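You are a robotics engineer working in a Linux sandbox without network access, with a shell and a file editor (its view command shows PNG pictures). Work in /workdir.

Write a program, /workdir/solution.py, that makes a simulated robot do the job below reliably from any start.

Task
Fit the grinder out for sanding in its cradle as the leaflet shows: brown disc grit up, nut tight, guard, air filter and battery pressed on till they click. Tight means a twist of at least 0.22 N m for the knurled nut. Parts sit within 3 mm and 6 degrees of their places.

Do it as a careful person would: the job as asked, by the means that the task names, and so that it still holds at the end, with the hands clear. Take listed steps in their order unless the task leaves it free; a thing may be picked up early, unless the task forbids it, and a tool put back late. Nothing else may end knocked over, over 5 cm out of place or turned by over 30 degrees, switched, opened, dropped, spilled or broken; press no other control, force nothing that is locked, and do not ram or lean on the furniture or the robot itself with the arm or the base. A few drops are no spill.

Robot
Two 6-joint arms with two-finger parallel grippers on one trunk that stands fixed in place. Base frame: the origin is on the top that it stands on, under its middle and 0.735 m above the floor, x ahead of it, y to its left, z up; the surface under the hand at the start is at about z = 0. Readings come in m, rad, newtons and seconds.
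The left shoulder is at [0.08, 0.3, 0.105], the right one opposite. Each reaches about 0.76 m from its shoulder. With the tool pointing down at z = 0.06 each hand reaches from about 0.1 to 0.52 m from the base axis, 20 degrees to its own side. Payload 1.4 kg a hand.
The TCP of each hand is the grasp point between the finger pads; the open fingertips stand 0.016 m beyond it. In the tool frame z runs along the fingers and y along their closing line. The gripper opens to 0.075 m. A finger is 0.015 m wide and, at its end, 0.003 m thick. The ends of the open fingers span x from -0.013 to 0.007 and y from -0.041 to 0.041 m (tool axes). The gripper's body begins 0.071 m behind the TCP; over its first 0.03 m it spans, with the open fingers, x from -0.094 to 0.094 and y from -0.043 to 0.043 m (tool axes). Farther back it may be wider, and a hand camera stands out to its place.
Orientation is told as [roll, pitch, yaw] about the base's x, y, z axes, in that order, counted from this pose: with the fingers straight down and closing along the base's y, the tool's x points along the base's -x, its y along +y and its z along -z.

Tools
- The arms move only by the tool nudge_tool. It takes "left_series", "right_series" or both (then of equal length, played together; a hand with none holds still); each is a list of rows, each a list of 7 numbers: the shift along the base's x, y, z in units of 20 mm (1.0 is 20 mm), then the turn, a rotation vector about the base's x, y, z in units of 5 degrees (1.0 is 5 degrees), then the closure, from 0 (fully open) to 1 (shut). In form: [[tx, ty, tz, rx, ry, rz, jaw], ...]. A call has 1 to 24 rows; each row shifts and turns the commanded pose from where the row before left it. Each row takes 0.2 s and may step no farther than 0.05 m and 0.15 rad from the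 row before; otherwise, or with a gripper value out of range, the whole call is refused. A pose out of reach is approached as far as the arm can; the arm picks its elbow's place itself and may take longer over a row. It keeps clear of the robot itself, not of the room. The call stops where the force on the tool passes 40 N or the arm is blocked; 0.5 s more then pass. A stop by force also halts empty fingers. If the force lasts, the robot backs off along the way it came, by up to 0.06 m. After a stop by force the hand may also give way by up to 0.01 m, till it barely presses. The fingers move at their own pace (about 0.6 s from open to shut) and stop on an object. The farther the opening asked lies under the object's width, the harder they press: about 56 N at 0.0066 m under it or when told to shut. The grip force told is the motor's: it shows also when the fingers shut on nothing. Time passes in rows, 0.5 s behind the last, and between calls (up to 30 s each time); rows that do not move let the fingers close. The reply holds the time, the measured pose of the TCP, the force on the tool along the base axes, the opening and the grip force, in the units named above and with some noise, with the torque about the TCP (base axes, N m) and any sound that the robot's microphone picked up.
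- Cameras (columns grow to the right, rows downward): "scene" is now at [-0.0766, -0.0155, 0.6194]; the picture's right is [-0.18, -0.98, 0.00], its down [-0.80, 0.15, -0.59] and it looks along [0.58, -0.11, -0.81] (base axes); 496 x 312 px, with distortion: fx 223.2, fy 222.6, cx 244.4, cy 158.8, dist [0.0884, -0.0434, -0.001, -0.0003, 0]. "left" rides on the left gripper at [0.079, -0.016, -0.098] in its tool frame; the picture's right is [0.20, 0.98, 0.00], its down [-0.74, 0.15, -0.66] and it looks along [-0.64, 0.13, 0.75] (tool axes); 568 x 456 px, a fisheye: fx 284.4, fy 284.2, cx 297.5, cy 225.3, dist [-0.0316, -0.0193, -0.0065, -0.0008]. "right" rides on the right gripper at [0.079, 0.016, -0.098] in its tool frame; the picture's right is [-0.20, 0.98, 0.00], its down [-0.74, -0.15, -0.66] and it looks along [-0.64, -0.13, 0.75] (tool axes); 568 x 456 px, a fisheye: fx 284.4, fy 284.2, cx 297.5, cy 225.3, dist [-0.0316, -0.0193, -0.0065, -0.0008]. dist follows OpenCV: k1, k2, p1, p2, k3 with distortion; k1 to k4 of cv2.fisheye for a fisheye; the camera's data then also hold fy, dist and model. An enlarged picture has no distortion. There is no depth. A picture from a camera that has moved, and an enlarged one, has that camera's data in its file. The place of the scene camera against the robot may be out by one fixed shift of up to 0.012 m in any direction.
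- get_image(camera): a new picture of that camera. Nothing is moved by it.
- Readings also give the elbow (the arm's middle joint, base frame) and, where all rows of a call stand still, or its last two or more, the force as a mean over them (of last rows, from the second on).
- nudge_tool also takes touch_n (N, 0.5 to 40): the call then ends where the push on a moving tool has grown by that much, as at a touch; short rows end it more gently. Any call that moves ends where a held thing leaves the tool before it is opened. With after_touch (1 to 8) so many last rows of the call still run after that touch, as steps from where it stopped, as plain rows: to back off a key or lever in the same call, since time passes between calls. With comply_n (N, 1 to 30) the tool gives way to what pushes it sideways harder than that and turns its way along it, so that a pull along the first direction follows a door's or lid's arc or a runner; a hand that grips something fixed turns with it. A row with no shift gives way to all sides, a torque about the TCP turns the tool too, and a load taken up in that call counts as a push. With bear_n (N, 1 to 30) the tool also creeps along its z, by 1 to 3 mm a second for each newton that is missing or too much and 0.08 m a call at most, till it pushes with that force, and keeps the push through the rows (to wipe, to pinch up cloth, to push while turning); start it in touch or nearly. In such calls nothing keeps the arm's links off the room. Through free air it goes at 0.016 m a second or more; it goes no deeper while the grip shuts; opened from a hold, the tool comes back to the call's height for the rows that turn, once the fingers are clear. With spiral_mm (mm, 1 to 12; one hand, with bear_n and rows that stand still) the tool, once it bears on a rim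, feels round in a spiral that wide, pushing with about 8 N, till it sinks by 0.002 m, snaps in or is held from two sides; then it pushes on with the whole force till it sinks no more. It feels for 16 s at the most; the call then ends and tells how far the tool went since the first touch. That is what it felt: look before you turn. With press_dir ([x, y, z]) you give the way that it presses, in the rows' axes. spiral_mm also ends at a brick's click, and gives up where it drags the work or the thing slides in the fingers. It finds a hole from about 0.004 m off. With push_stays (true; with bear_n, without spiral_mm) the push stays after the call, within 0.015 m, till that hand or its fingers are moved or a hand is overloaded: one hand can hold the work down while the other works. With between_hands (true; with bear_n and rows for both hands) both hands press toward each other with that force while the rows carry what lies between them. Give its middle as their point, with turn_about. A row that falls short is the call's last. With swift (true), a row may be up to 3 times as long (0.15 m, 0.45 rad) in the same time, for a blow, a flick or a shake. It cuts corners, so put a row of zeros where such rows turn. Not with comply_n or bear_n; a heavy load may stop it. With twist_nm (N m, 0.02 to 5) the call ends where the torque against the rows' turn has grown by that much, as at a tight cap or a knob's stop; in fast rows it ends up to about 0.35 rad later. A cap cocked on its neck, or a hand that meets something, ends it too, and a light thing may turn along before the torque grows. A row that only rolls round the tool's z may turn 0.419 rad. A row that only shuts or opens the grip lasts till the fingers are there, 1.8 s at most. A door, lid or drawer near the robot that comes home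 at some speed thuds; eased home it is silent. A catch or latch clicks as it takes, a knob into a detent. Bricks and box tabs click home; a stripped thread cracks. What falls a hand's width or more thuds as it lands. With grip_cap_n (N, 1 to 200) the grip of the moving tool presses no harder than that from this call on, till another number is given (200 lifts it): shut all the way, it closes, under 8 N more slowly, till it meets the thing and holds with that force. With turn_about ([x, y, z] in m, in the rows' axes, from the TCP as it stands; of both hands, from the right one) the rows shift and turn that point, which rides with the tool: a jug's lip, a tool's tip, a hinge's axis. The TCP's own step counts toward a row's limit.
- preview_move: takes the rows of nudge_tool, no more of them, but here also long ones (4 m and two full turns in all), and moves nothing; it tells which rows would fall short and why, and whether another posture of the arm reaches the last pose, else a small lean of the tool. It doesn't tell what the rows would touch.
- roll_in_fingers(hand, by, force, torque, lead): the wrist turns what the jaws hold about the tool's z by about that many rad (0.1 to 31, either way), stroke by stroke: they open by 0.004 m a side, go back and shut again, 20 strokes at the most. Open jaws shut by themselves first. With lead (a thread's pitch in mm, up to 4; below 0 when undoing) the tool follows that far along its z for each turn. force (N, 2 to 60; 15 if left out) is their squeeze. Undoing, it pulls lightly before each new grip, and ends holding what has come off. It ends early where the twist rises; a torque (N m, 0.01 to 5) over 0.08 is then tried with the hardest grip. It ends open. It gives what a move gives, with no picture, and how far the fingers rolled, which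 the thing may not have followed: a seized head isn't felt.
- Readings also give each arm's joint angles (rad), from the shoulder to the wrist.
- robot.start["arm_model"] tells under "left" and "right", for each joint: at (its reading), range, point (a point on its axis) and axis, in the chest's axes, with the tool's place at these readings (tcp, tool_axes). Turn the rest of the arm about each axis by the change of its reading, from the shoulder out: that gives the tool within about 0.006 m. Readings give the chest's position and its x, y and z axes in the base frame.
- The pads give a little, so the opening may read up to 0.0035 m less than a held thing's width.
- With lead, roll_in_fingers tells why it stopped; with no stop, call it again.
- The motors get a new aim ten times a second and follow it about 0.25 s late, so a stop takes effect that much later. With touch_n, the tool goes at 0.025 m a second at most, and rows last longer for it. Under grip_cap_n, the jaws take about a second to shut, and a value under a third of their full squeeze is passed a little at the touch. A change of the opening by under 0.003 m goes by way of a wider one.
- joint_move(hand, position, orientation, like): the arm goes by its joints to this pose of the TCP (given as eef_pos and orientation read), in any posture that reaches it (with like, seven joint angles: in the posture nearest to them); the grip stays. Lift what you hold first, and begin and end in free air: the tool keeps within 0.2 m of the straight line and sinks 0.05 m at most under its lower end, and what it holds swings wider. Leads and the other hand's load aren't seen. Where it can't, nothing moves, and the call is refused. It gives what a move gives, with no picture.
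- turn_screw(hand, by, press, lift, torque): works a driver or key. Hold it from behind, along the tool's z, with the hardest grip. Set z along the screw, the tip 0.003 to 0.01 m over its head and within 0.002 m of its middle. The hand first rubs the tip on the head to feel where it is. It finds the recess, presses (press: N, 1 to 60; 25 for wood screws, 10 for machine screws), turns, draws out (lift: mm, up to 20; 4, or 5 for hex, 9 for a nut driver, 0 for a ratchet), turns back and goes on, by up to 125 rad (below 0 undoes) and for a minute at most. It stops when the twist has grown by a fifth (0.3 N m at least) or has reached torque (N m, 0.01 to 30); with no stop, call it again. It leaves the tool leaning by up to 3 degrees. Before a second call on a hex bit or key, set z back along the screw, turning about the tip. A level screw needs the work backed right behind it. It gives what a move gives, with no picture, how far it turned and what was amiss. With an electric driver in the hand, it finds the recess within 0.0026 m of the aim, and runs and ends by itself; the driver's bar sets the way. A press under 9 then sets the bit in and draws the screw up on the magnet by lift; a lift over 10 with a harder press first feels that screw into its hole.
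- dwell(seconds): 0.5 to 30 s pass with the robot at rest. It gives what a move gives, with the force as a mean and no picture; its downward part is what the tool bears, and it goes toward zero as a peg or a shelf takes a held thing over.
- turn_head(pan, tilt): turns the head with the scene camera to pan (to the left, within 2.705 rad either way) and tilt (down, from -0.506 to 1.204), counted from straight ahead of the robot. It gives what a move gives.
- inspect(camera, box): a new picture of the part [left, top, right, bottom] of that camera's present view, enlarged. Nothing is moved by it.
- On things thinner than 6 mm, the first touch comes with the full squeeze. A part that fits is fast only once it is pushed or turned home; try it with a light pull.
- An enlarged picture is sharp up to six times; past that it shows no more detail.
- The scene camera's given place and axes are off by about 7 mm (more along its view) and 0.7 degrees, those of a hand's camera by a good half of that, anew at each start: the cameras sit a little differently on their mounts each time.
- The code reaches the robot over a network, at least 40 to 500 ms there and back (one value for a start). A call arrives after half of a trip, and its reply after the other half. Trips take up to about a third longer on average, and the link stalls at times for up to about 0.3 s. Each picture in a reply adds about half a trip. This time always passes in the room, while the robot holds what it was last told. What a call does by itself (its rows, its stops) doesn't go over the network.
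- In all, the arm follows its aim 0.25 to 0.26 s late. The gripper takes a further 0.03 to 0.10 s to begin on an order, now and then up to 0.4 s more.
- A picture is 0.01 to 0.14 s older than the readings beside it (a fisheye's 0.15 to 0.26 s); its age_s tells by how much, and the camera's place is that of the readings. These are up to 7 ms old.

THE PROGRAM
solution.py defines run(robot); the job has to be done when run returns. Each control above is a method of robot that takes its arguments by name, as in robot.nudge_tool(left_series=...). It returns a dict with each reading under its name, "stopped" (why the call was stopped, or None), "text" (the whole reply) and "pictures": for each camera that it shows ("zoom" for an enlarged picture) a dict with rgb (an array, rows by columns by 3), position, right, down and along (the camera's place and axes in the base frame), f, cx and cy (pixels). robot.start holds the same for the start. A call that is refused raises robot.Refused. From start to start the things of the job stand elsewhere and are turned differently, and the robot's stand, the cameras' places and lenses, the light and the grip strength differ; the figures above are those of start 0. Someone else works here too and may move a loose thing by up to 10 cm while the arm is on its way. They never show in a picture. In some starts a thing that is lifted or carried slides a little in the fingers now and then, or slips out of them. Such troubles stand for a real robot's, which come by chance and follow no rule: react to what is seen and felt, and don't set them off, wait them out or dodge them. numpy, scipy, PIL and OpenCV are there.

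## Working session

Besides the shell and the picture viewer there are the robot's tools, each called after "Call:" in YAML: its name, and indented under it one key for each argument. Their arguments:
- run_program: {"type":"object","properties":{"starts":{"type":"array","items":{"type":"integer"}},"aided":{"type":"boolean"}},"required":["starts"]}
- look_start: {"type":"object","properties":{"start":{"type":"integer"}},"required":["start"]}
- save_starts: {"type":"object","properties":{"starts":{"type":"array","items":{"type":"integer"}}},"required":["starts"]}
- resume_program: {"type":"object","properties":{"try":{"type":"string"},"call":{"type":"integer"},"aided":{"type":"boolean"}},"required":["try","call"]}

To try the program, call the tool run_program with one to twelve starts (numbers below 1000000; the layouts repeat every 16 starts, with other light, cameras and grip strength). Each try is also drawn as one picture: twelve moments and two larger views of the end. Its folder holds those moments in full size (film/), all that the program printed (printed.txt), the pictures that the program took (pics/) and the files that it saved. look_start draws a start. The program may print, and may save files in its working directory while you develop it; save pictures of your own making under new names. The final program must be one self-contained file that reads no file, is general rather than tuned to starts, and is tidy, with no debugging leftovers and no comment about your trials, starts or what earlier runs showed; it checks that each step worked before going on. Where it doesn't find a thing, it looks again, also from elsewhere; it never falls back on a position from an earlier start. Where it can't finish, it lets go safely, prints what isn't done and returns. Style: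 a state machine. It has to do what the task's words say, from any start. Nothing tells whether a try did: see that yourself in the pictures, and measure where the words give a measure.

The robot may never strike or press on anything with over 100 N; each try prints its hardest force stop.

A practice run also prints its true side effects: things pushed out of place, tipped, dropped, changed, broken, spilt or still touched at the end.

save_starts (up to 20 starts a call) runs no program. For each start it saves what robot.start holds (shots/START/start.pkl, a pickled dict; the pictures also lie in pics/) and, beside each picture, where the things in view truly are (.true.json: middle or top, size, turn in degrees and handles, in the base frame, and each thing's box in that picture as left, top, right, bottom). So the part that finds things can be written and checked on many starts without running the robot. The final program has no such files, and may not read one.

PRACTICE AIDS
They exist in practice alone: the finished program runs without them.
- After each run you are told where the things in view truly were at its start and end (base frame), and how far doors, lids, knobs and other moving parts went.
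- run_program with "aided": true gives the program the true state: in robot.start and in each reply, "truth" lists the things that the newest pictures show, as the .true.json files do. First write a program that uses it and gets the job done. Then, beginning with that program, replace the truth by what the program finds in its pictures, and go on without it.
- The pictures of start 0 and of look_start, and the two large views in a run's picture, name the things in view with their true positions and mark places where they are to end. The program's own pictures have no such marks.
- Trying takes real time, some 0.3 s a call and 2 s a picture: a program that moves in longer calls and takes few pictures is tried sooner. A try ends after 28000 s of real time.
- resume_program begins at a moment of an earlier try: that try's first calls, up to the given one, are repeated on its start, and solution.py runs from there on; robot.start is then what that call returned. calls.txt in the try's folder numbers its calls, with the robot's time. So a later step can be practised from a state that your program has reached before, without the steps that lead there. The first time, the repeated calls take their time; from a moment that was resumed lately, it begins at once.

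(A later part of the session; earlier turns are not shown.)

View /tmp/b.png

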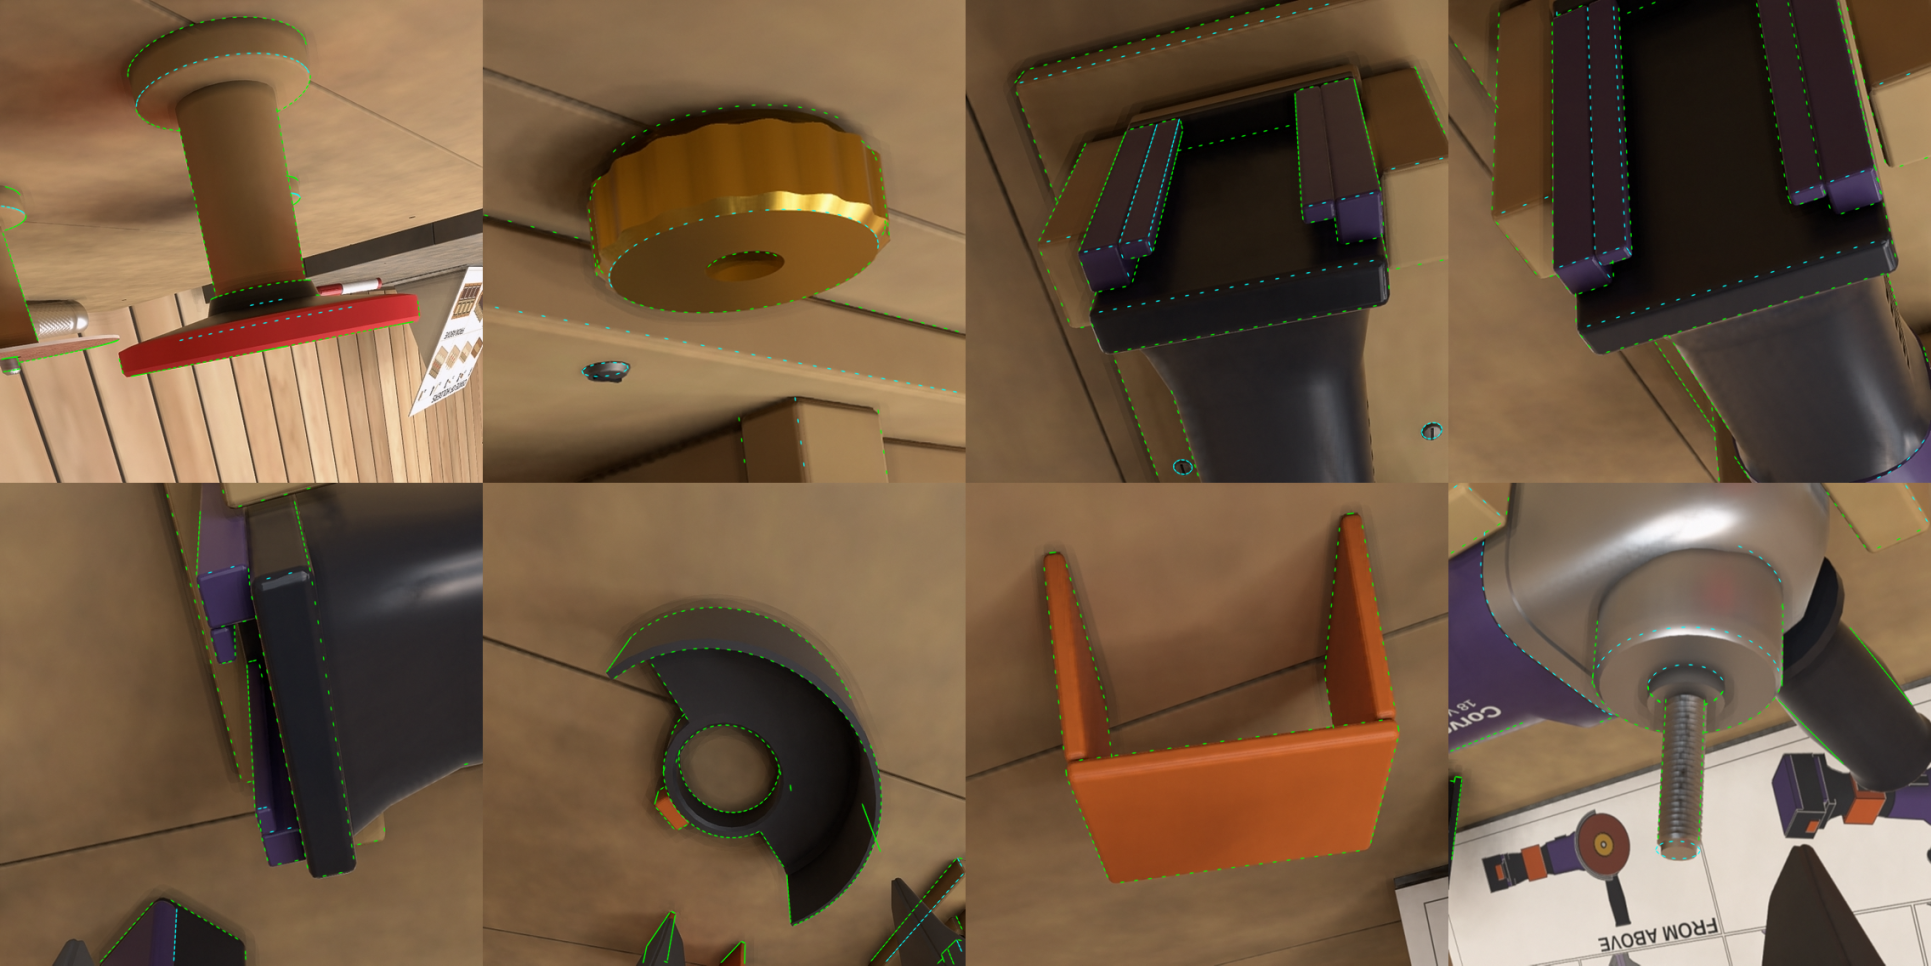

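```bash
cd /workdir && ls -la . dev runs && cat dev/lib0.py dev/kin.py dev/lib1.py
```

```text
.:
total 48
drwxr-xr-x  7 agent agent 4096 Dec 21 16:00 .
drwxr-xr-x 22 root  root  4096 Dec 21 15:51 ..
drwxr-xr-x  2 agent agent 4096 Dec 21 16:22 dev
-rw-r--r--  1 agent agent  542 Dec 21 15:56 mont.py
drwxr-xr-x  2 agent agent 4096 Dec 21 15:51 pics
drwxr-xr-x  7 agent agent 4096 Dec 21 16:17 runs
drwxr-xr-x 18 agent agent 4096 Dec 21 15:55 shots
-rw-r--r--  1 agent agent 8641 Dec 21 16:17 solution.py
drwxr-xr-x  3 agent agent 4096 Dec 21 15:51 start0

dev:
total 62632
drwxr-xr-x 2 agent agent     4096 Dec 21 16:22 .
drwxr-xr-x 7 agent agent     4096 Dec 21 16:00 ..
-rw-r--r-- 1 agent agent      482 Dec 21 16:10 armfit.py
-rw-r--r-- 1 agent agent     6410 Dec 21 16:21 ba.py
-rw-r--r-- 1 agent agent     2004 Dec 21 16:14 dim.json
-rw-r--r-- 1 agent agent     1884 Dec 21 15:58 e1.py
-rw-r--r-- 1 agent agent     2290 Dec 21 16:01 e2.py
-rw-r--r-- 1 agent agent     1610 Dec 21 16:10 e3.py
-rw-r--r-- 1 agent agent     2380 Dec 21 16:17 e4.py
-rw-r--r-- 1 agent agent     2101 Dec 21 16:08 fit.py
-rw-r--r-- 1 agent agent     1939 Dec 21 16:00 kin.py
-rw-r--r-- 1 agent agent      724 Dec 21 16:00 kin0.py
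-rw-r--r-- 1 agent agent     1610 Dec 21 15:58 lib0.py
-rw-r--r-- 1 agent agent     2712 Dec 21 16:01 lib1.py
-rw-r--r-- 1 agent agent     7925 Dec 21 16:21 models.py
-rw-r--r-- 1 agent agent      831 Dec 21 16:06 off.py
-rw-r--r-- 1 agent agent     6733 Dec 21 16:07 shape.py
-rw-r--r-- 1 agent agent 64050890 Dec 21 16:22 st46.pkl

runs:
total 28
drwxr-xr-x 7 agent agent 4096 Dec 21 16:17 .
drwxr-xr-x 7 agent agent 4096 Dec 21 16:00 ..
drwxr-xr-x 4 agent agent 4096 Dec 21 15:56 002_start0
drwxr-xr-x 4 agent agent 4096 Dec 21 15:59 003_start0
drwxr-xr-x 4 agent agent 4096 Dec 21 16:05 004_start2
drwxr-xr-x 4 agent agent 4096 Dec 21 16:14 005_start12
drwxr-xr-x 4 agent agent 4096 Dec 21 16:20 006_start28
import numpy as np, pickle, time, cv2
from scipy.spatial.transform import Rotation as Rot
R0=np.diag([-1.,1,-1])
def rv(v): return Rot.from_rotvec(v).as_matrix()
def rlog(R): return Rot.from_matrix(R).as_rotvec()
def rpy2R(o): return Rot.from_euler('xyz',o).as_matrix()@R0
def R2rpy(R): return Rot.from_matrix(R@R0).as_euler('xyz')
def Rz(a): return rv([0,0,a])
class Dev:
    def __init__(s,robot):
        s.r=robot; s.last=robot.start; s.log=[]; s.jaw={'left':0.,'right':0.}
        s.log.append(('start',{},s.strip(robot.start)))
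    def strip(s,r):
        d={k:v for k,v in r.items() if k not in('pictures','text')}
        d['pictures']={c:dict(p) for c,p in r.get('pictures',{}).items()}
        d['text']=r.get('text')
        return d
    def call(s,name,**kw):
        t=time.time()
        r=getattr(s.r,name)(**kw)
        if 'left_eef_pos' in r: s.last=r
        d=s.strip(r); d['real']=time.time()-t
        s.log.append((name,kw,d))
        return r
    def pose(s,h): return np.array(s.last[h+'_eef_pos']),rpy2R(s.last[h+'_orientation'])
    def go(s,h,p,R,jaw=None,step=0.03,astep=0.12,**kw):
        p0,Ra=s.pose(h)
        if jaw is not None: s.jaw[h]=jaw
        d=np.array(p)-p0; w=rlog(R@Ra.T)
        n=int(max(1,np.ceil(np.linalg.norm(d)/step),np.ceil(np.linalg.norm(w)/astep)))
        rows=[[*(d/n/0.02),*(np.degrees(w/n)/5),s.jaw[h]]]*n
        rows=[[float(x) for x in r] for r in rows]
        while rows:
            r=s.call('nudge_tool',**{h+'_series':rows[:24]},**kw); rows=rows[24:]
        return r
    def save(s,name='log.pkl'):
        pickle.dump(s.log,open(name,'wb'))
SIDE={'left':1.,'right':-1.}
RH=np.array([[0,0,1.],[0,1,0],[-1,0,0]])
LO=np.array([-2.58309,-1.53589,0.03491,-1.53589,0.03491,-2.05949]);HI=np.array([3.01942,2.05949,3.05433,1.53589,3.10669,2.05949])
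def rx(a): c,s=np.cos(a),np.sin(a); return np.array([[1,0,0],[0,c,-s],[0,s,c]])
def ry(a): c,s=np.cos(a),np.sin(a); return np.array([[c,0,s],[0,1,0],[-s,0,c]])
def rz(a): c,s=np.cos(a),np.sin(a); return np.array([[c,-s,0],[s,c,0],[0,0,1]])
def chain(h,q):
    s=SIDE[h]
    A=rz(-s*q[0]); p1=np.array([0.06,0.3*s,0.105]); p2=p1+A@[0.02,0,0]
    B=A@ry(q[1]); p3=p2+B@[0,0,0.264]
    C=B@ry(q[2]-np.pi/2); p4=p3+C@[0.245,0,0.06]
    D=C@ry(q[3]); p5=p4+D@[0.074,0,0]
    E=D@rz(s*(q[4]-np.pi/2)); F=E@rx(-s*q[5]); tcp=p5+F@[0.1663,0,-0.044]
    return np.array([p1,p2,p3,p4,p5,p5]),np.array([[0,0,-s],A[:,1],A[:,1],A[:,1],s*D[:,2],-s*E[:,0]]),tcp,F@RH
def fk(h,q): return chain(h,q)[2:]
def jac(h,q):
    P,A,t,R=chain(h,q); return np.vstack([np.cross(A,t-P).T,A.T])
def wrap(a): return (a+np.pi)%(2*np.pi)-np.pi
def ik(h,p,R):
    s=SIDE[h]; F=R@RH.T; w=np.asarray(p)-F@[0.1663,0,-0.044]-[0.06,0.3*s,0.105]
    a1=np.arctan2(w[1],w[0]); G=rz(-a1)@F
    a5=np.arcsin(np.clip(G[1,0],-1,1)); ph=np.arctan2(-G[2,0],G[0,0])
    if ph<-np.pi/2: ph+=2*np.pi
    H=(ry(ph)@rz(a5)).T@G; a6=np.arctan2(H[2,1],H[1,1])
    u=np.hypot(w[0],w[1])-0.02-0.074*np.cos(ph); v=w[2]+0.074*np.sin(ph)
    L2=np.hypot(0.245,0.06); d=np.hypot(u,v); c=(d*d-0.264**2-L2**2)/(2*0.264*L2)
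    if abs(c)>1: return None
    e=np.arccos(c); q2=np.arctan2(u,v)-np.arctan2(L2*np.sin(e),0.264+L2*c); q3=e+np.arctan2(0.06,0.245)
    return np.array([-s*a1,q2,q3,ph+np.pi/2-q2-q3,s*a5+np.pi/2,-s*a6])
def margin(q): return -9 if q is None else min((q-LO).min(),(HI-q).min())
def tool(az,tilt,roll=0):
    """fingers point toward heading az, tilt from straight down"""
    return rz(az)@ry(-tilt)@R0@rz(roll)
def q6(r,h): return np.array(r[h+'_joint angles'])[[0,1,3,4,5,6]]
CAM={'left':(np.array([0.079,-0.016,-0.098])),'right':np.array([0.079,0.016,-0.098])}
def project(pic,X):
    X=np.atleast_2d(X)-pic['position']; x=X@pic['right']; y=X@pic['down']; z=X@pic['along']
    f=pic['f']; fy=pic.get('fy',f); m=pic.get('model')
    if m=='fisheye':
        r=np.hypot(x,y)+1e-12; t=np.arctan2(r,z); k=pic['dist']; d=t*(1+k[0]*t**2+k[1]*t**4+k[2]*t**6+k[3]*t**8); a,b=x/r*d,y/r*d
    elif m=='radial':
        a,b=x/z,y/z; k=pic['dist']; r2=a*a+b*b; g=1+k[0]*r2+k[1]*r2*r2+k[4]*r2**3
        a,b=a*g+2*k[2]*a*b+k[3]*(r2+2*a*a),b*g+k[2]*(r2+2*b*b)+2*k[3]*a*b
    else: a,b=x/z,y/z
    return np.stack([f*a+pic['cx'],fy*b+pic['cy']],1)
class Dev2(Dev):
    def __init__(s,robot):
        super().__init__(robot)
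        s.cmd={h:s.pose(h) for h in SIDE}
        s.fish={h:robot.start['pictures'][h] for h in SIDE} if 'left' in robot.start.get('pictures',{}) else {}
    def rows(s,h,poses):
        rows=[]; p0,Ra=s.cmd[h]
        for p,R in poses:
            rows.append([float(x) for x in [*((p-p0)/0.02),*(np.degrees(rlog(R@Ra.T))/5),s.jaw[h]]]); p0,Ra=p,R
        s.cmd[h]=(p0,Ra); return rows
    def play(s,h,poses,**kw):
        rows=s.rows(h,poses)
        while rows:
            r=s.call('nudge_tool',**{h+'_series':rows[:24]},**kw); rows=rows[24:]
            if r['stopped']: print('STOP',r['stopped']); s.cmd[h]=s.pose(h); break
        for k in r:
            if 'reach' in k: print(k,r[k])
        return r
    def goq(s,h,q,**kw):
        q0=ik(h,*s.cmd[h]); d=q-q0
        n=int(max(1,np.ceil((np.abs(d)@[0.55,0.55,0.5,0.25,0.2,0.05])/0.05),np.ceil(np.abs(d).sum()/0.2),np.ceil(np.abs(d).max()/0.1)))
        while True:
            P=[fk(h,q0+d*k/n) for k in range(n+1)]
            if all(np.linalg.norm(a[0]-b[0])<0.045 and np.linalg.norm(rlog(a[1]@b[1].T))<0.14 for a,b in zip(P,P[1:])): break
            n+=1
        return s.play(h,P[1:],**kw)
    def line(s,h,p,R=None,step=0.03,**kw):
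        p0,Ra=s.cmd[h]; R=Ra if R is None else R
        d=np.array(p)-p0; w=rlog(R@Ra.T)
        n=int(max(1,np.ceil(np.linalg.norm(d)/step),np.ceil(np.linalg.norm(w)/0.12)))
        return s.play(h,[(p0+d*k/n,rv(w*k/n)@Ra) for k in range(1,n+1)],**kw)
    def image(s,c):
        p=s.call('get_image',camera=c)['pictures'][c]; s.fish[c]=p; return p
    def zoom(s,c,X,rad):
        pic=s.fish[c]; u=project(pic,X)[0]; r=rad/np.linalg.norm(np.array(X)-pic['position'])*pic['f']
        H,W=pic['rgb'].shape[:2]; ry_=r*(1 if c!='scene' else H/W)
        box=[int(max(0,u[0]-r)),int(max(0,u[1]-ry_)),int(min(W,u[0]+r)),int(min(H,u[1]+ry_))]
        return s.call('inspect',camera=c,box=box)['pictures']['zoom']
    def things(s): return {t['name']:t for t in s.r.start['truth']}
```

```bash
cd /workdir && cat dev/shape.py dev/models.py dev/fit.py
```

```text
from scipy.spatial import ConvexHull
EX,EY,EZ=np.eye(3)
def unit(v):
    v=np.asarray(v,float); return v/(np.linalg.norm(v,axis=-1,keepdims=True)+1e-12)
EDGE,OUTLINE,MARK,ROUND=range(4)
COUNTS=None
def count(n):
    n=max(2,int(round(n)))
    if COUNTS is None: return n
    if COUNTS['k']>=len(COUNTS['n']): COUNTS['n'].append(n)
    COUNTS['k']+=1
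    return COUNTS['n'][COUNTS['k']-1]
class Shape:
    """Edge samples and convex solids of a thing, given in mm in its own frame."""
    def __init__(s,step=3.):
        s.step=step; s.rows=[]; s.solids=[]; s.colour=0; s.tag=0
    def add(s,P,T,n1,n2,r,kind):
        n=len(P); b=lambda a,k: np.broadcast_to(np.asarray(a,float),(n,k))
        s.rows.append(np.hstack([P*1e-3,b(unit(T),3),b(unit(n1),3),b(unit(n2),3),b(r*1e-3,1),b(kind,1),b(s.colour,1),b(s.tag,1)]))
    def line(s,A,B,n1,n2=None,r=0.,kind=EDGE):
        A,B=np.array(A,float),np.array(B,float); n=count(np.linalg.norm(B-A)/s.step)
        t=((np.arange(n)+0.5)/n)[:,None]
        s.add(A+t*(B-A),B-A,n1,n1 if n2 is None else n2,r,MARK if n2 is None else kind)
    def arc(s,R,z,n1,n2=None,r=0.,kind=EDGE,span=(0,360),at=(0,0,0),axes=np.eye(3),least=0):
        n=count(max(least,R*np.radians(span[1]-span[0])/s.step)); a=np.radians(span[0]+(np.arange(n)+0.5)/n*(span[1]-span[0]))
        ex,ey,ez=np.array(axes,float); e=np.outer(np.cos(a),ex)+np.outer(np.sin(a),ey)
        m=n1 if n2 is None else n2
        s.add(at+R*e+z*ez,np.cross(ez,e),n1[0]*e+n1[1]*ez,m[0]*e+m[1]*ez,r,MARK if n2 is None else kind)
    def rod(s,A,B,R,side=(0,0,0)):
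        A,B=np.array(A,float),np.array(B,float)
        for d in(B-A,A-B):
            n=count(np.linalg.norm(d)/s.step*1.5); t=((np.arange(n)+0.5)/n)[:,None]
            s.add(A+t*(B-A),d,side,side,R,ROUND)
    def solid(s,P): s.solids.append(np.array(P,float)*1e-3)
    def drum(s,R,z0,z1,R1=None):
        a=np.arange(16)*np.pi/8
        s.solid([[r*np.cos(t),r*np.sin(t),z] for t in a for r,z in((R,z0),(R if R1 is None else R1,z1))])
    def box(s,lo,hi,r=0.,kind=EDGE,edges=True,skip=()):
        lo,hi=np.minimum(lo,hi)*1.,np.maximum(lo,hi)*1.; B=np.array([lo+r,hi-r]); I=np.eye(3)
        for k in range(3 if edges else 0):
            i,j=(k+1)%3,(k+2)%3
            for a in(0,1):
                for b in(0,1):
                    if (i,a) in skip or (j,b) in skip: continue
                    A=B[0].copy(); A[i]=B[a,i]; A[j]=B[b,j]; C=A.copy(); C[k]=B[1,k]
                    s.line(A,C,I[i]*(2*a-1),I[j]*(2*b-1),r,kind)
        c=r*0.3
        s.solid([[x,y,z] for x in(lo[0]+c,hi[0]-c) for y in(lo[1]+c,hi[1]-c) for z in(lo[2]+c,hi[2]-c)])
    def done(s,solids=True):
        A=np.vstack(s.rows) if s.rows else np.zeros((0,16))
        s.P,s.T,s.n1,s.n2=A[:,0:3],A[:,3:6],A[:,6:9],A[:,9:12]; s.r=A[:,12]; s.kind,s.col,s.tags=A[:,13:16].astype(int).T
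        if solids and s.solids:
            E=[np.unique(ConvexHull(P).equations.round(6),axis=0) for P in s.solids]
            s.planes=np.vstack(E); s.first=np.cumsum([0]+[len(e) for e in E[:-1]])
        return s
    def contour(s,C,idx=slice(None)):
        """Points, outward normals, visibility and outline flags of the edges as seen from C."""
        P,T,n1,n2,kind,r=s.P[idx],s.T[idx],s.n1[idx],s.n2[idx],s.kind[idx],s.r[idx][:,None]
        v=unit(P-C); n=unit(np.cross(T,v)); a,b=(n1*v).sum(1),(n2*v).sum(1); m=unit(n1+n2)
        rnd=kind==ROUND; out=(a*b<0)&(kind!=MARK)|rnd
        flip=((n*m).sum(1)<0)&~rnd; n=np.where(flip[:,None],-n,n)
        n=np.where(rnd[:,None],unit(n-v*r/np.linalg.norm(P-C,axis=1)[:,None]),n)
        crease=(np.maximum(a,b)<-0.12)&((kind==EDGE)|(kind==MARK))
        ok=np.where(rnd,(n*m).sum(1)>=0,out|crease)&(np.abs((T*v).sum(1))<0.97)
        return P+r*np.where(out[:,None],n,m),n,ok,out
    def hides(s,C,X,slack=0.0015):
        """Which of the points X lie behind this thing as seen from C."""
        if not s.solids or not len(X): return np.zeros(len(X),bool)
        D=X-C; L=np.linalg.norm(D,axis=1); den=(D/L[:,None])@s.planes[:,:3].T
        den[np.abs(den)<1e-9]=1e-9; t=-(s.planes[:,:3]@C+s.planes[:,3])/den
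        t0=np.maximum.reduceat(np.where(den<0,t,-9),s.first,1); t1=np.minimum.reduceat(np.where(den>0,t,9),s.first,1)
        return ((t0<t1)&(t0<L[:,None]-slack)&(t1>0)).any(1)
def T4(p,R):
    T=np.eye(4); T[:3,:3]=R; T[:3,3]=p; return T
def app(T,X): return X@T[:3,:3].T+T[:3,3]
def inv(T): return T4(-T[:3,:3].T@T[:3,3],T[:3,:3].T)
def dT(x): return T4(x[:3],rv(x[3:6]))
def campose(p):
    U,_,V=np.linalg.svd(np.array([p['right'],p['down'],p['along']]).T); return T4(p['position'],U@V)
def proj(pic,X):
    x,y,z=X.T; f=pic['f']; m=pic.get('model')
    if m=='fisheye':
        r=np.hypot(x,y)+1e-12; t=np.minimum(np.arctan2(r,z),1.3); k=pic['dist']; d=t*(1+k[0]*t**2+k[1]*t**4+k[2]*t**6+k[3]*t**8); a,b=x/r*d,y/r*d
    else:
        z=np.maximum(z,1e-3); a,b=x/z,y/z
        if m=='radial':
            k=pic['dist']; r2=np.minimum(a*a+b*b,2.2); g=1+k[0]*r2+k[1]*r2*r2+k[4]*r2**3
            a,b=a*g+2*k[2]*a*b+k[3]*(r2+2*a*a),b*g+k[2]*(r2+2*b*b)+2*k[3]*a*b
    return np.stack([f*a+pic['cx'],pic.get('fy',f)*b+pic['cy']],1)
def visible(pic,shape,T,others=()):
    """T: shape frame to camera frame. Returns indices, pixels, pixel normals, outline flags."""
    C=inv(T)[:3,3]; X,n,ok,out=shape.contour(C); Xc=app(T,X); u=proj(pic,Xc); H,W=pic['rgb'].shape[:2]
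    ok&=(u[:,0]>3)&(u[:,0]<W-4)&(u[:,1]>3)&(u[:,1]<H-4)&(unit(Xc)[:,2]>0.47)
    i=np.flatnonzero(ok); Y=X[i]+n[i]*np.where(out[i],0.0004,0)[:,None]
    i=i[~shape.hides(C,Y,0.002)]
    for sh,To in others:
        Ti=inv(To); i=i[~sh.hides(Ti[:3,3],app(Ti,Xc[i]))]
    R=T[:3,:3]; t=unit(proj(pic,Xc[i]+shape.T[i]@R.T*1e-4)-u[i]); m=np.stack([-t[:,1],t[:,0]],1)
    m*=np.where(((proj(pic,Xc[i]+n[i]@R.T*1e-4)-u[i])*m).sum(1)<0,-1,1)[:,None]
    return i,u[i],m,out[i]
def profiles(img,u,m,L,wide=2):
    s=np.arange(-L,L+1,dtype=np.float32); t=np.stack([-m[:,1],m[:,0]],1); acc=0
    for w in range(-wide,wide+1):
        G=(u[:,None]+s[None,:,None]*m[:,None]+w*t[:,None]).astype(np.float32)
        acc=acc+cv2.remap(img,G[...,0],G[...,1],cv2.INTER_LINEAR,borderMode=cv2.BORDER_REPLICATE)
    return acc/(2*wide+1)
def candidates(pic,u,m,L,K=4):
    if 'img' not in pic: pic['img']=np.log(cv2.GaussianBlur(pic['rgb'].astype(np.float32),(0,0),0.8)+25)
    A=profiles(pic['img'],u,m,L+2); d=A[:,2:]-A[:,:-2]; c=d-d.mean(2,keepdims=True)
    g=np.sqrt((d*d).mean(2)+4*(c*c).mean(2))
    a,b,c=g[:,:-2],g[:,1:-1],g[:,2:]; peak=np.where((b>=a)&(b>c),b,0); k=np.argsort(-peak,1)[:,:K]; r=np.arange(len(u))[:,None]
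    off=k-L+0.5*(a-c)[r,k]/np.minimum((a-2*b+c)[r,k],-1e-9)
    w=peak[r,k]; w=w*w/(w*w+0.06**2)*np.sqrt(w/(w[:,:1]+1e-9))
    return np.clip(off,-L-1,L+1),w
DIM=dict(sp_r=4.8,sp_top=164,sp_tr=4.0,col_r=8,col_z=122,neck_r=22,neck_z=119,neck_z0=100,neck_e=0.7,
 s0x=42,s0a=30,s0lo=28,s0hi=100,s0r=14,s1x=118,s1a=26,s1lo=42,s1hi=98,s1r=14,b_a=24,b_lo=44,b_hi=96,b_r=12,
 f_x0=210,f_x1=220,f_a=31,f_lo=28,f_hi=112,f_r=2,r_x1=230,r_xm=225,r_out=29,r_mid=21,r_in=15,r_lo=32,r_hi=106,
 v_x0=140,v_p=5.8,v_w=3,v_lo=60,v_hi=84,v_y=24,sw_x0=73,sw_x1=98,sw_y=30,sw_lo=62,sw_hi=77,h_r=13,h_z=66,h_x=0,h_end=134,
 pl_x0=-62,pl_x1=230,pl_a=62,pl_z=12,w_r=1.5,p1_x0=32,p1_x1=57,p1_out=49,p1_in=32,p1_z=78,p2_x0=201,p2_x1=224,p2_out=47,p2_in=32,p2_z=80,
 e_x0=-48,e_x1=-33,e_a=30,e_z=78,bl_x0=-34,bl_x1=12,bl_a=34,bl_z=28,sc_x0=-49.5,sc_x1=103,sc_y=50,sc_r=4,sc_z=12.5,
 g_ri=22.5,g_ro=27,g_h=18,g_R=59,g_Ri=56.5,g_z0=16,g_zf=18,g_top=54,g_span=88,g_lx0=27,g_lx1=36,g_la=9,g_lz0=3,g_lz1=17,g_ch=53,
 fl_r=19,fl_h=8,fl_hole=5.5,fl_e=0.5,nut_r=19.5,nut_h=14,nut_hole=5,nut_e=1,pad_r=50,pad_h=18,pad_rim=10,pad_hole=5.5,pad_hub=20,pad_e=0.7,d_r=50,d_hole=6,
 fi_a=21,fi_b=28.5,fi_h=44,fi_t=4,fi_tt=3,fi_e=1,
 ba_x0=-18,ba_x1=26,ba_a=31,ba_h=98,ba_e=4,ba_px=20,t_x0=-26,t_x1=-22,t_a=20,t_lo=2,t_hi=72,t_s=14,bt_x0=-14,bt_x1=2,bt_a=12,bt_z=100)
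from types import SimpleNamespace as NS
YZX=np.array([EY,EZ,EX])
def section(s,x,a,lo,hi,r):
    for sy in(-1,1):
        s.line((x,sy*a,lo+r),(x,sy*a,hi-r),sy*EY)
        s.arc(r,0,(1,0),span=(0,90) if sy>0 else (90,180),at=(x,sy*(a-r),hi-r),axes=YZX)
    s.line((x,r-a,hi),(x,a-r,hi),EZ)
def ring_pts(x,a,lo,hi,r):
    return [[x,sy*(a-r+r*np.cos(t)),z+sz*r*np.sin(t)] for sy in(-1,1) for z,sz in((lo+r,-1),(hi-r,1)) for t in np.arange(4)*np.pi/6]
def grinder(d):
    s=Shape()
    s.rod((0,0,d.col_z+3),(0,0,d.sp_top-2),d.sp_r); s.arc(d.sp_tr,d.sp_top,(0,1),least=12); s.drum(d.sp_r,d.neck_z,d.sp_top)
    s.arc(d.col_r,d.col_z,(0,1),(1,0),kind=OUTLINE); s.arc(d.col_r,d.neck_z,(0,1),(1,0)); s.drum(d.col_r,d.neck_z,d.col_z)
    s.arc(d.neck_r-d.neck_e,d.neck_z-d.neck_e,(0,1),(1,0),d.neck_e); s.rod((0,0,d.neck_z0),(0,0,d.neck_z),d.neck_r); s.arc(d.neck_r,d.neck_z0,(0,1),(1,0)); s.drum(d.neck_r,d.neck_z0,d.neck_z)
    S0=(d.s0a,d.s0lo,d.s0hi,d.s0r); S1=(d.s1a,d.s1lo,d.s1hi,d.s1r); S2=(d.b_a,d.b_lo,d.b_hi,d.b_r)
    section(s,d.s0x,*S0); section(s,d.s1x,*S1)
    for x0,x1,(a,lo,hi,r) in((20,50,S0),(75,d.s1x,S1),(132,180,S2)):
        for sy in(-1,1):
            for z,sz in((lo+r,-1),(hi-r,1)): s.line((x0,sy*(a-r),z),(x1,sy*(a-r),z),sy*EY,sz*EZ,r,OUTLINE)
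    s.solid(ring_pts(-15,*S0)+ring_pts(52,*S0)+ring_pts(-31,12,45,85,8)); s.solid(ring_pts(52,*S0)+ring_pts(70,*S1))
    s.solid(ring_pts(70,*S1)+ring_pts(d.s1x+1,*S1)); s.solid(ring_pts(d.s1x,*S2)+ring_pts(190,*S2)); s.solid(ring_pts(188,*S2)+ring_pts(d.f_x0,d.f_a-2,d.f_lo+2,d.f_hi-2,6))
    s.box((d.f_x0,-d.f_a,d.f_lo),(d.f_x1,d.f_a,d.f_hi),d.f_r)
    for sy in(-1,1):
        s.box((d.f_x1,sy*d.r_mid,d.r_lo),(d.r_x1,sy*d.r_out,d.r_hi),0.5); s.box((d.r_xm,sy*d.r_in,d.r_lo),(d.r_x1,sy*d.r_mid,d.r_hi),0.5,skip=[(1,int(sy>0))])
        for k in range(6):
            for x in(0,d.v_w): s.line((d.v_x0+k*d.v_p+x,sy*d.v_y,d.v_lo),(d.v_x0+k*d.v_p+x,sy*d.v_y,d.v_hi),sy*EY)
    s.box((d.sw_x0,-d.sw_y,d.sw_lo),(d.sw_x1,-22,d.sw_hi),1.5)
    s.rod((d.h_x,70,d.h_z),(d.h_x,120,d.h_z),d.h_r)
    s.solid([[d.h_x+14*np.cos(t),y,d.h_z+14*np.sin(t)] for t in np.arange(8)*np.pi/4 for y in(30,d.h_end)])
    return s
def cradle(d):
    s=Shape(4.)
    s.box((d.pl_x0,-d.pl_a,0),(d.pl_x1,d.pl_a,d.pl_z),d.w_r)
    low=[(2,0)]
    for sy in(-1,1):
        s.box((d.p1_x0,sy*d.p1_in,d.pl_z),(d.p1_x1,sy*d.p1_out,d.p1_z),d.w_r,skip=low)
        s.box((d.p2_x0,sy*d.p2_in,d.pl_z),(d.p2_x1,sy*d.p2_out,d.p2_z),d.w_r,skip=low)
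        for x in(d.sc_x0,d.sc_x1): s.arc(d.sc_r,d.sc_z,(0,1),at=(x,sy*d.sc_y,0),least=12)
    s.box((d.e_x0,-d.e_a,d.pl_z),(d.e_x1,d.e_a,d.e_z),d.w_r,skip=low)
    s.box((d.bl_x0,-d.bl_a,d.pl_z),(d.bl_x1,d.bl_a,d.bl_z),d.w_r,skip=low)
    return s
def guard(d):
    s=Shape(); sp=(-d.g_span,d.g_span); rest=(d.g_span,360-d.g_span)
    s.arc(d.g_ri,d.g_h,(0,1),(-1,0),kind=OUTLINE); s.arc(d.g_ri,0,(0,-1),(-1,0),kind=OUTLINE)
    s.arc(d.g_ro,d.g_h,(0,1),(1,0),span=rest,kind=OUTLINE); s.arc(d.g_ro,0,(0,-1),(1,0)); s.rod((0,0,1),(0,0,d.g_h-1),d.g_ro)
    s.arc(d.g_R,d.g_top,(0,1),(1,0),span=sp,kind=OUTLINE); s.arc(d.g_Ri,d.g_top,(0,1),(-1,0),span=sp,kind=OUTLINE); s.arc(d.g_R,d.g_z1,(1,-1),(1,0),span=sp,kind=OUTLINE); s.arc(d.g_Rb,d.g_z0,(0,-1),(1,-1),span=sp,kind=OUTLINE)
    s.rod((0,0,d.g_z1),(0,0,d.g_top-1),d.g_R,EX)
    for sy in(-1,1):
        a=np.radians(d.g_span)*sy; e=np.array([np.cos(a),np.sin(a),0]); t=np.cross(EZ,e)*sy
        s.line(e*d.g_R+EZ*d.g_z1,e*d.g_R+EZ*d.g_top,e,t,kind=OUTLINE); s.line(e*d.g_Ri+EZ*d.g_z1,e*d.g_Ri+EZ*d.g_top,-e,t,kind=OUTLINE)
        s.line(e*d.g_ro+EZ*d.g_h,e*d.g_ch+EZ*d.g_h,EZ,t,kind=OUTLINE); s.line(e*d.g_ro+EZ*d.g_z0,e*d.g_ch+EZ*d.g_z0,-EZ,t,kind=OUTLINE)
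    def sector(r0,r1,z0,z1,a0,a1,n):
        A=np.radians(np.linspace(a0,a1,n+1))
        for a,b in zip(A,A[1:]): s.solid([[r*np.cos(t),r*np.sin(t),z] for r in(r0,r1) for t in(a,b) for z in(z0,z1)])
    sector(d.g_ri+0.3,d.g_ro,0,d.g_h,0,360,16); sector(d.g_ro-1,d.g_Rb+1,d.g_z0,d.g_h,*sp,8); sector(d.g_Ri+0.3,d.g_R,d.g_z1-1,d.g_top,*sp,14)
    s.box((-d.g_lx1,-d.g_la,d.g_lz0),(-d.g_lx0,d.g_la,d.g_lz1),1.,OUTLINE)
    return s
def washer(R,h,hole,e,rim=0,hub=None):
    s=Shape(min(3.,R/9))
    s.arc(R-e,h-e,(0,1),(1,0),e); s.arc(hole,h,(0,1),(-1,0),least=20)
    if h>2: s.arc(R-e,rim+e,(0,-1),(1,0),e); s.rod((0,0,rim+e),(0,0,h-e),R)
    s.drum(R,rim,h)
    if hub: s.drum(hub,0,rim)
    return s
def flange(d): return washer(d.fl_r,d.fl_h,d.fl_hole,d.fl_e)
def nut(d):
    s=Shape(2.)
    s.arc(d.nut_hole,d.nut_h,(0,1),(-1,0),least=20); s.arc(d.nut_t,d.nut_h,(0,1),(1,1)); s.arc(d.nut_r,d.nut_h-d.nut_c,(1,1),(1,0),kind=OUTLINE)
    s.arc(d.nut_r,d.nut_c,(1,-1),(1,0),kind=OUTLINE); s.arc(d.nut_t,0,(0,-1),(1,-1)); s.rod((0,0,2),(0,0,12),d.nut_k)
    s.solid([[r*np.cos(t),r*np.sin(t),z] for t in np.arange(16)*np.pi/8 for r,z in((17.8,0),(19.3,2),(19.3,12),(17.8,14))])
    return s
def stand(d):
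    s=Shape()
    s.rod((0,0,12),(0,0,58),d.st_r); s.arc(d.st_R-1,d.st_h-1,(0,1),(1,0),1); s.arc(d.st_R,0,(0,-1),(1,0)); s.rod((0,0,61),(0,0,d.peg_z-1),d.peg_r); s.arc(d.peg_t,d.peg_z,(0,1),(1,0),least=10)
    s.drum(d.st_r,0,60); s.drum(d.st_R,0,d.st_h); s.drum(d.peg_r,60,d.peg_z)
    return s
def pad(d):
    s=Shape(3.)
    s.arc(d.pad_hole,d.pad_h,(0,1),(-1,0),least=20); s.arc(d.pad_r-d.pad_e,d.pad_h-d.pad_e,(0,1),(1,0),d.pad_e,OUTLINE); s.arc(d.pad_r,d.pad_rim,(0.2,-1),(1,0)); s.rod((0,0,d.pad_rim),(0,0,d.pad_h-1),d.pad_r)
    s.arc(d.pad_hub,0,(0,-1),(1,-0.3)); s.arc(d.pad_hub2,d.pad_hz,(0.2,-1),(1,-0.3))
    s.drum(d.pad_r,d.pad_rim,d.pad_h); s.drum(d.pad_hub2,d.pad_hz,d.pad_rim,d.pad_r-1); s.drum(d.pad_hub,0,d.pad_hz,d.pad_hub2)
    return s
def disc(d): return washer(d.d_r,1,d.d_hole,0)
def filt(d):
    s=Shape()
    s.box((-d.fi_a,-d.fi_b,d.fi_h-d.fi_tt),(d.fi_a,d.fi_b,d.fi_h),d.fi_e,OUTLINE)
    for sy in(-1,1): s.box((-d.fi_a,sy*(d.fi_b-d.fi_t),0),(d.fi_a,sy*d.fi_b,d.fi_h-d.fi_tt),d.fi_e,OUTLINE,skip=[(2,1)])
    return s
def battery(d):
    s=Shape()
    s.box((d.ba_x0,-d.ba_a,0),(d.ba_x1,d.ba_a,d.ba_h),d.ba_e,OUTLINE)
    s.box((d.t_x0,-d.t_a,d.t_lo),(d.t_x1,d.t_a,d.t_hi),0.5,OUTLINE); s.box((d.t_x1,-d.t_s,d.t_lo),(d.ba_x0,d.t_s,d.t_hi),0.5,OUTLINE)
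    s.box((d.bt_x0,-d.bt_a,d.ba_h-0.5),(d.bt_x1,d.bt_a,d.bt_z),0.6,OUTLINE)
    for sy in(-1,1): s.line((d.ba_px,sy*d.ba_a,6),(d.ba_px,sy*d.ba_a,d.ba_h-8),sy*EY)
    return s
BUILD=dict(stand0=stand,stand1=stand,stand2=stand,grinder=grinder,cradle=cradle,guard=guard,flange=flange,nut=nut,pad=pad,brown=disc,blue=disc,filter=filt,battery=battery)

DIM.update(__import__('json').load(open('/workdir/dev/dim.json')))
for k,v in dict(g_z1=17,g_Rb=55,nut_t=17.8,nut_c=2,nut_k=19.8,st_r=15,st_R=28,st_h=8,peg_r=4,peg_t=3,peg_z=67,pad_hub2=19,pad_hz=5).items(): DIM.setdefault(k,v)
def logimg(pic):
    if 'img' not in pic: pic['img']=np.log(cv2.GaussianBlur(pic['rgb'].astype(np.float32),(0,0),0.8)+25)
    return pic['img']
def edge_maps(pic,blur):
    """For 8 directions, how much more edge there is near each pixel than in its surroundings."""
    if 'grad' not in pic:
        I=logimg(pic); gx,gy=cv2.Sobel(I,cv2.CV_32F,1,0)/4,cv2.Sobel(I,cv2.CV_32F,0,1)/4
        def dot(a,b): return 5*(a*b).mean(2)-4*a.mean(2)*b.mean(2)
        xx,xy,yy=dot(gx,gx),dot(gx,gy),dot(gy,gy); e=xx+yy; ang=0.5*np.arctan2(2*xy,xx-yy); w=e/(e+0.1**2)
        pic['grad']=[(w*np.cos(ang-k*np.pi/8)**12).astype(np.float32) for k in range(8)]
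    out=[]
    for g in pic['grad']:
        a=np.sqrt(cv2.GaussianBlur(g,(0,0),blur)*blur/2+0.01); out.append(a-0.8*cv2.blur(a,(int(blur*6+9),)*2))
    return np.array(out)
def twist_jacobian(pic,Xc):
    u=proj(pic,Xc); G=np.stack([(proj(pic,Xc+e*1e-5)-u)/1e-5 for e in np.eye(3)],2)
    return np.concatenate([G,np.cross(Xc[:,None],G)],2)
def twist(A,B):
    D=A@inv(B); W=D[:3,:3]; return np.array([*D[:3,3],(W[2,1]-W[1,2])/2,(W[0,2]-W[2,0])/2,(W[1,0]-W[0,1])/2])
def coarse(pic,u,m,J,cov,rng,rounds=5,n=500):
    """Cross-entropy search for the step that lays the edges best on the picture."""
    k=rng.permutation(len(u))[:350]; u,m,J=u[k],m[k],J[k]; ori=np.round(np.arctan2(m[:,1],m[:,0])/np.pi*8).astype(int)%8
    H,W=pic['rgb'].shape[:2]; mean=np.zeros(len(cov)); C=cov.copy(); P=np.linalg.pinv(cov)
    for r in range(rounds):
        spread=np.sqrt(np.einsum('nai,ij,naj->n',J,C,J).mean()/2); M=edge_maps(pic,float(np.clip(spread/4,1.5,7)))
        X=rng.multivariate_normal(mean,C,n*(3 if r==0 else 1),method='eigh'); X[0]=mean
        U=u+np.einsum('nai,ki->kna',J,X)
        sc=M[ori,np.clip(U[...,1]+.5,0,H-1).astype(int),np.clip(U[...,0]+.5,0,W-1).astype(int)].mean(1)-0.002*((X@P)*X).sum(1)
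        best=X[np.argsort(-sc)[:n//20]]; mean=best[:8].mean(0); C=np.cov(best.T)+0.15*C
    return best[0]
def assign(res,w,sig):
    p=w*np.exp(-0.5*(res/sig[:,None])**2); tot=p.sum(1); wt=tot/(tot+0.15)
    return (p*res).sum(1)/(tot+1e-12),wt
```

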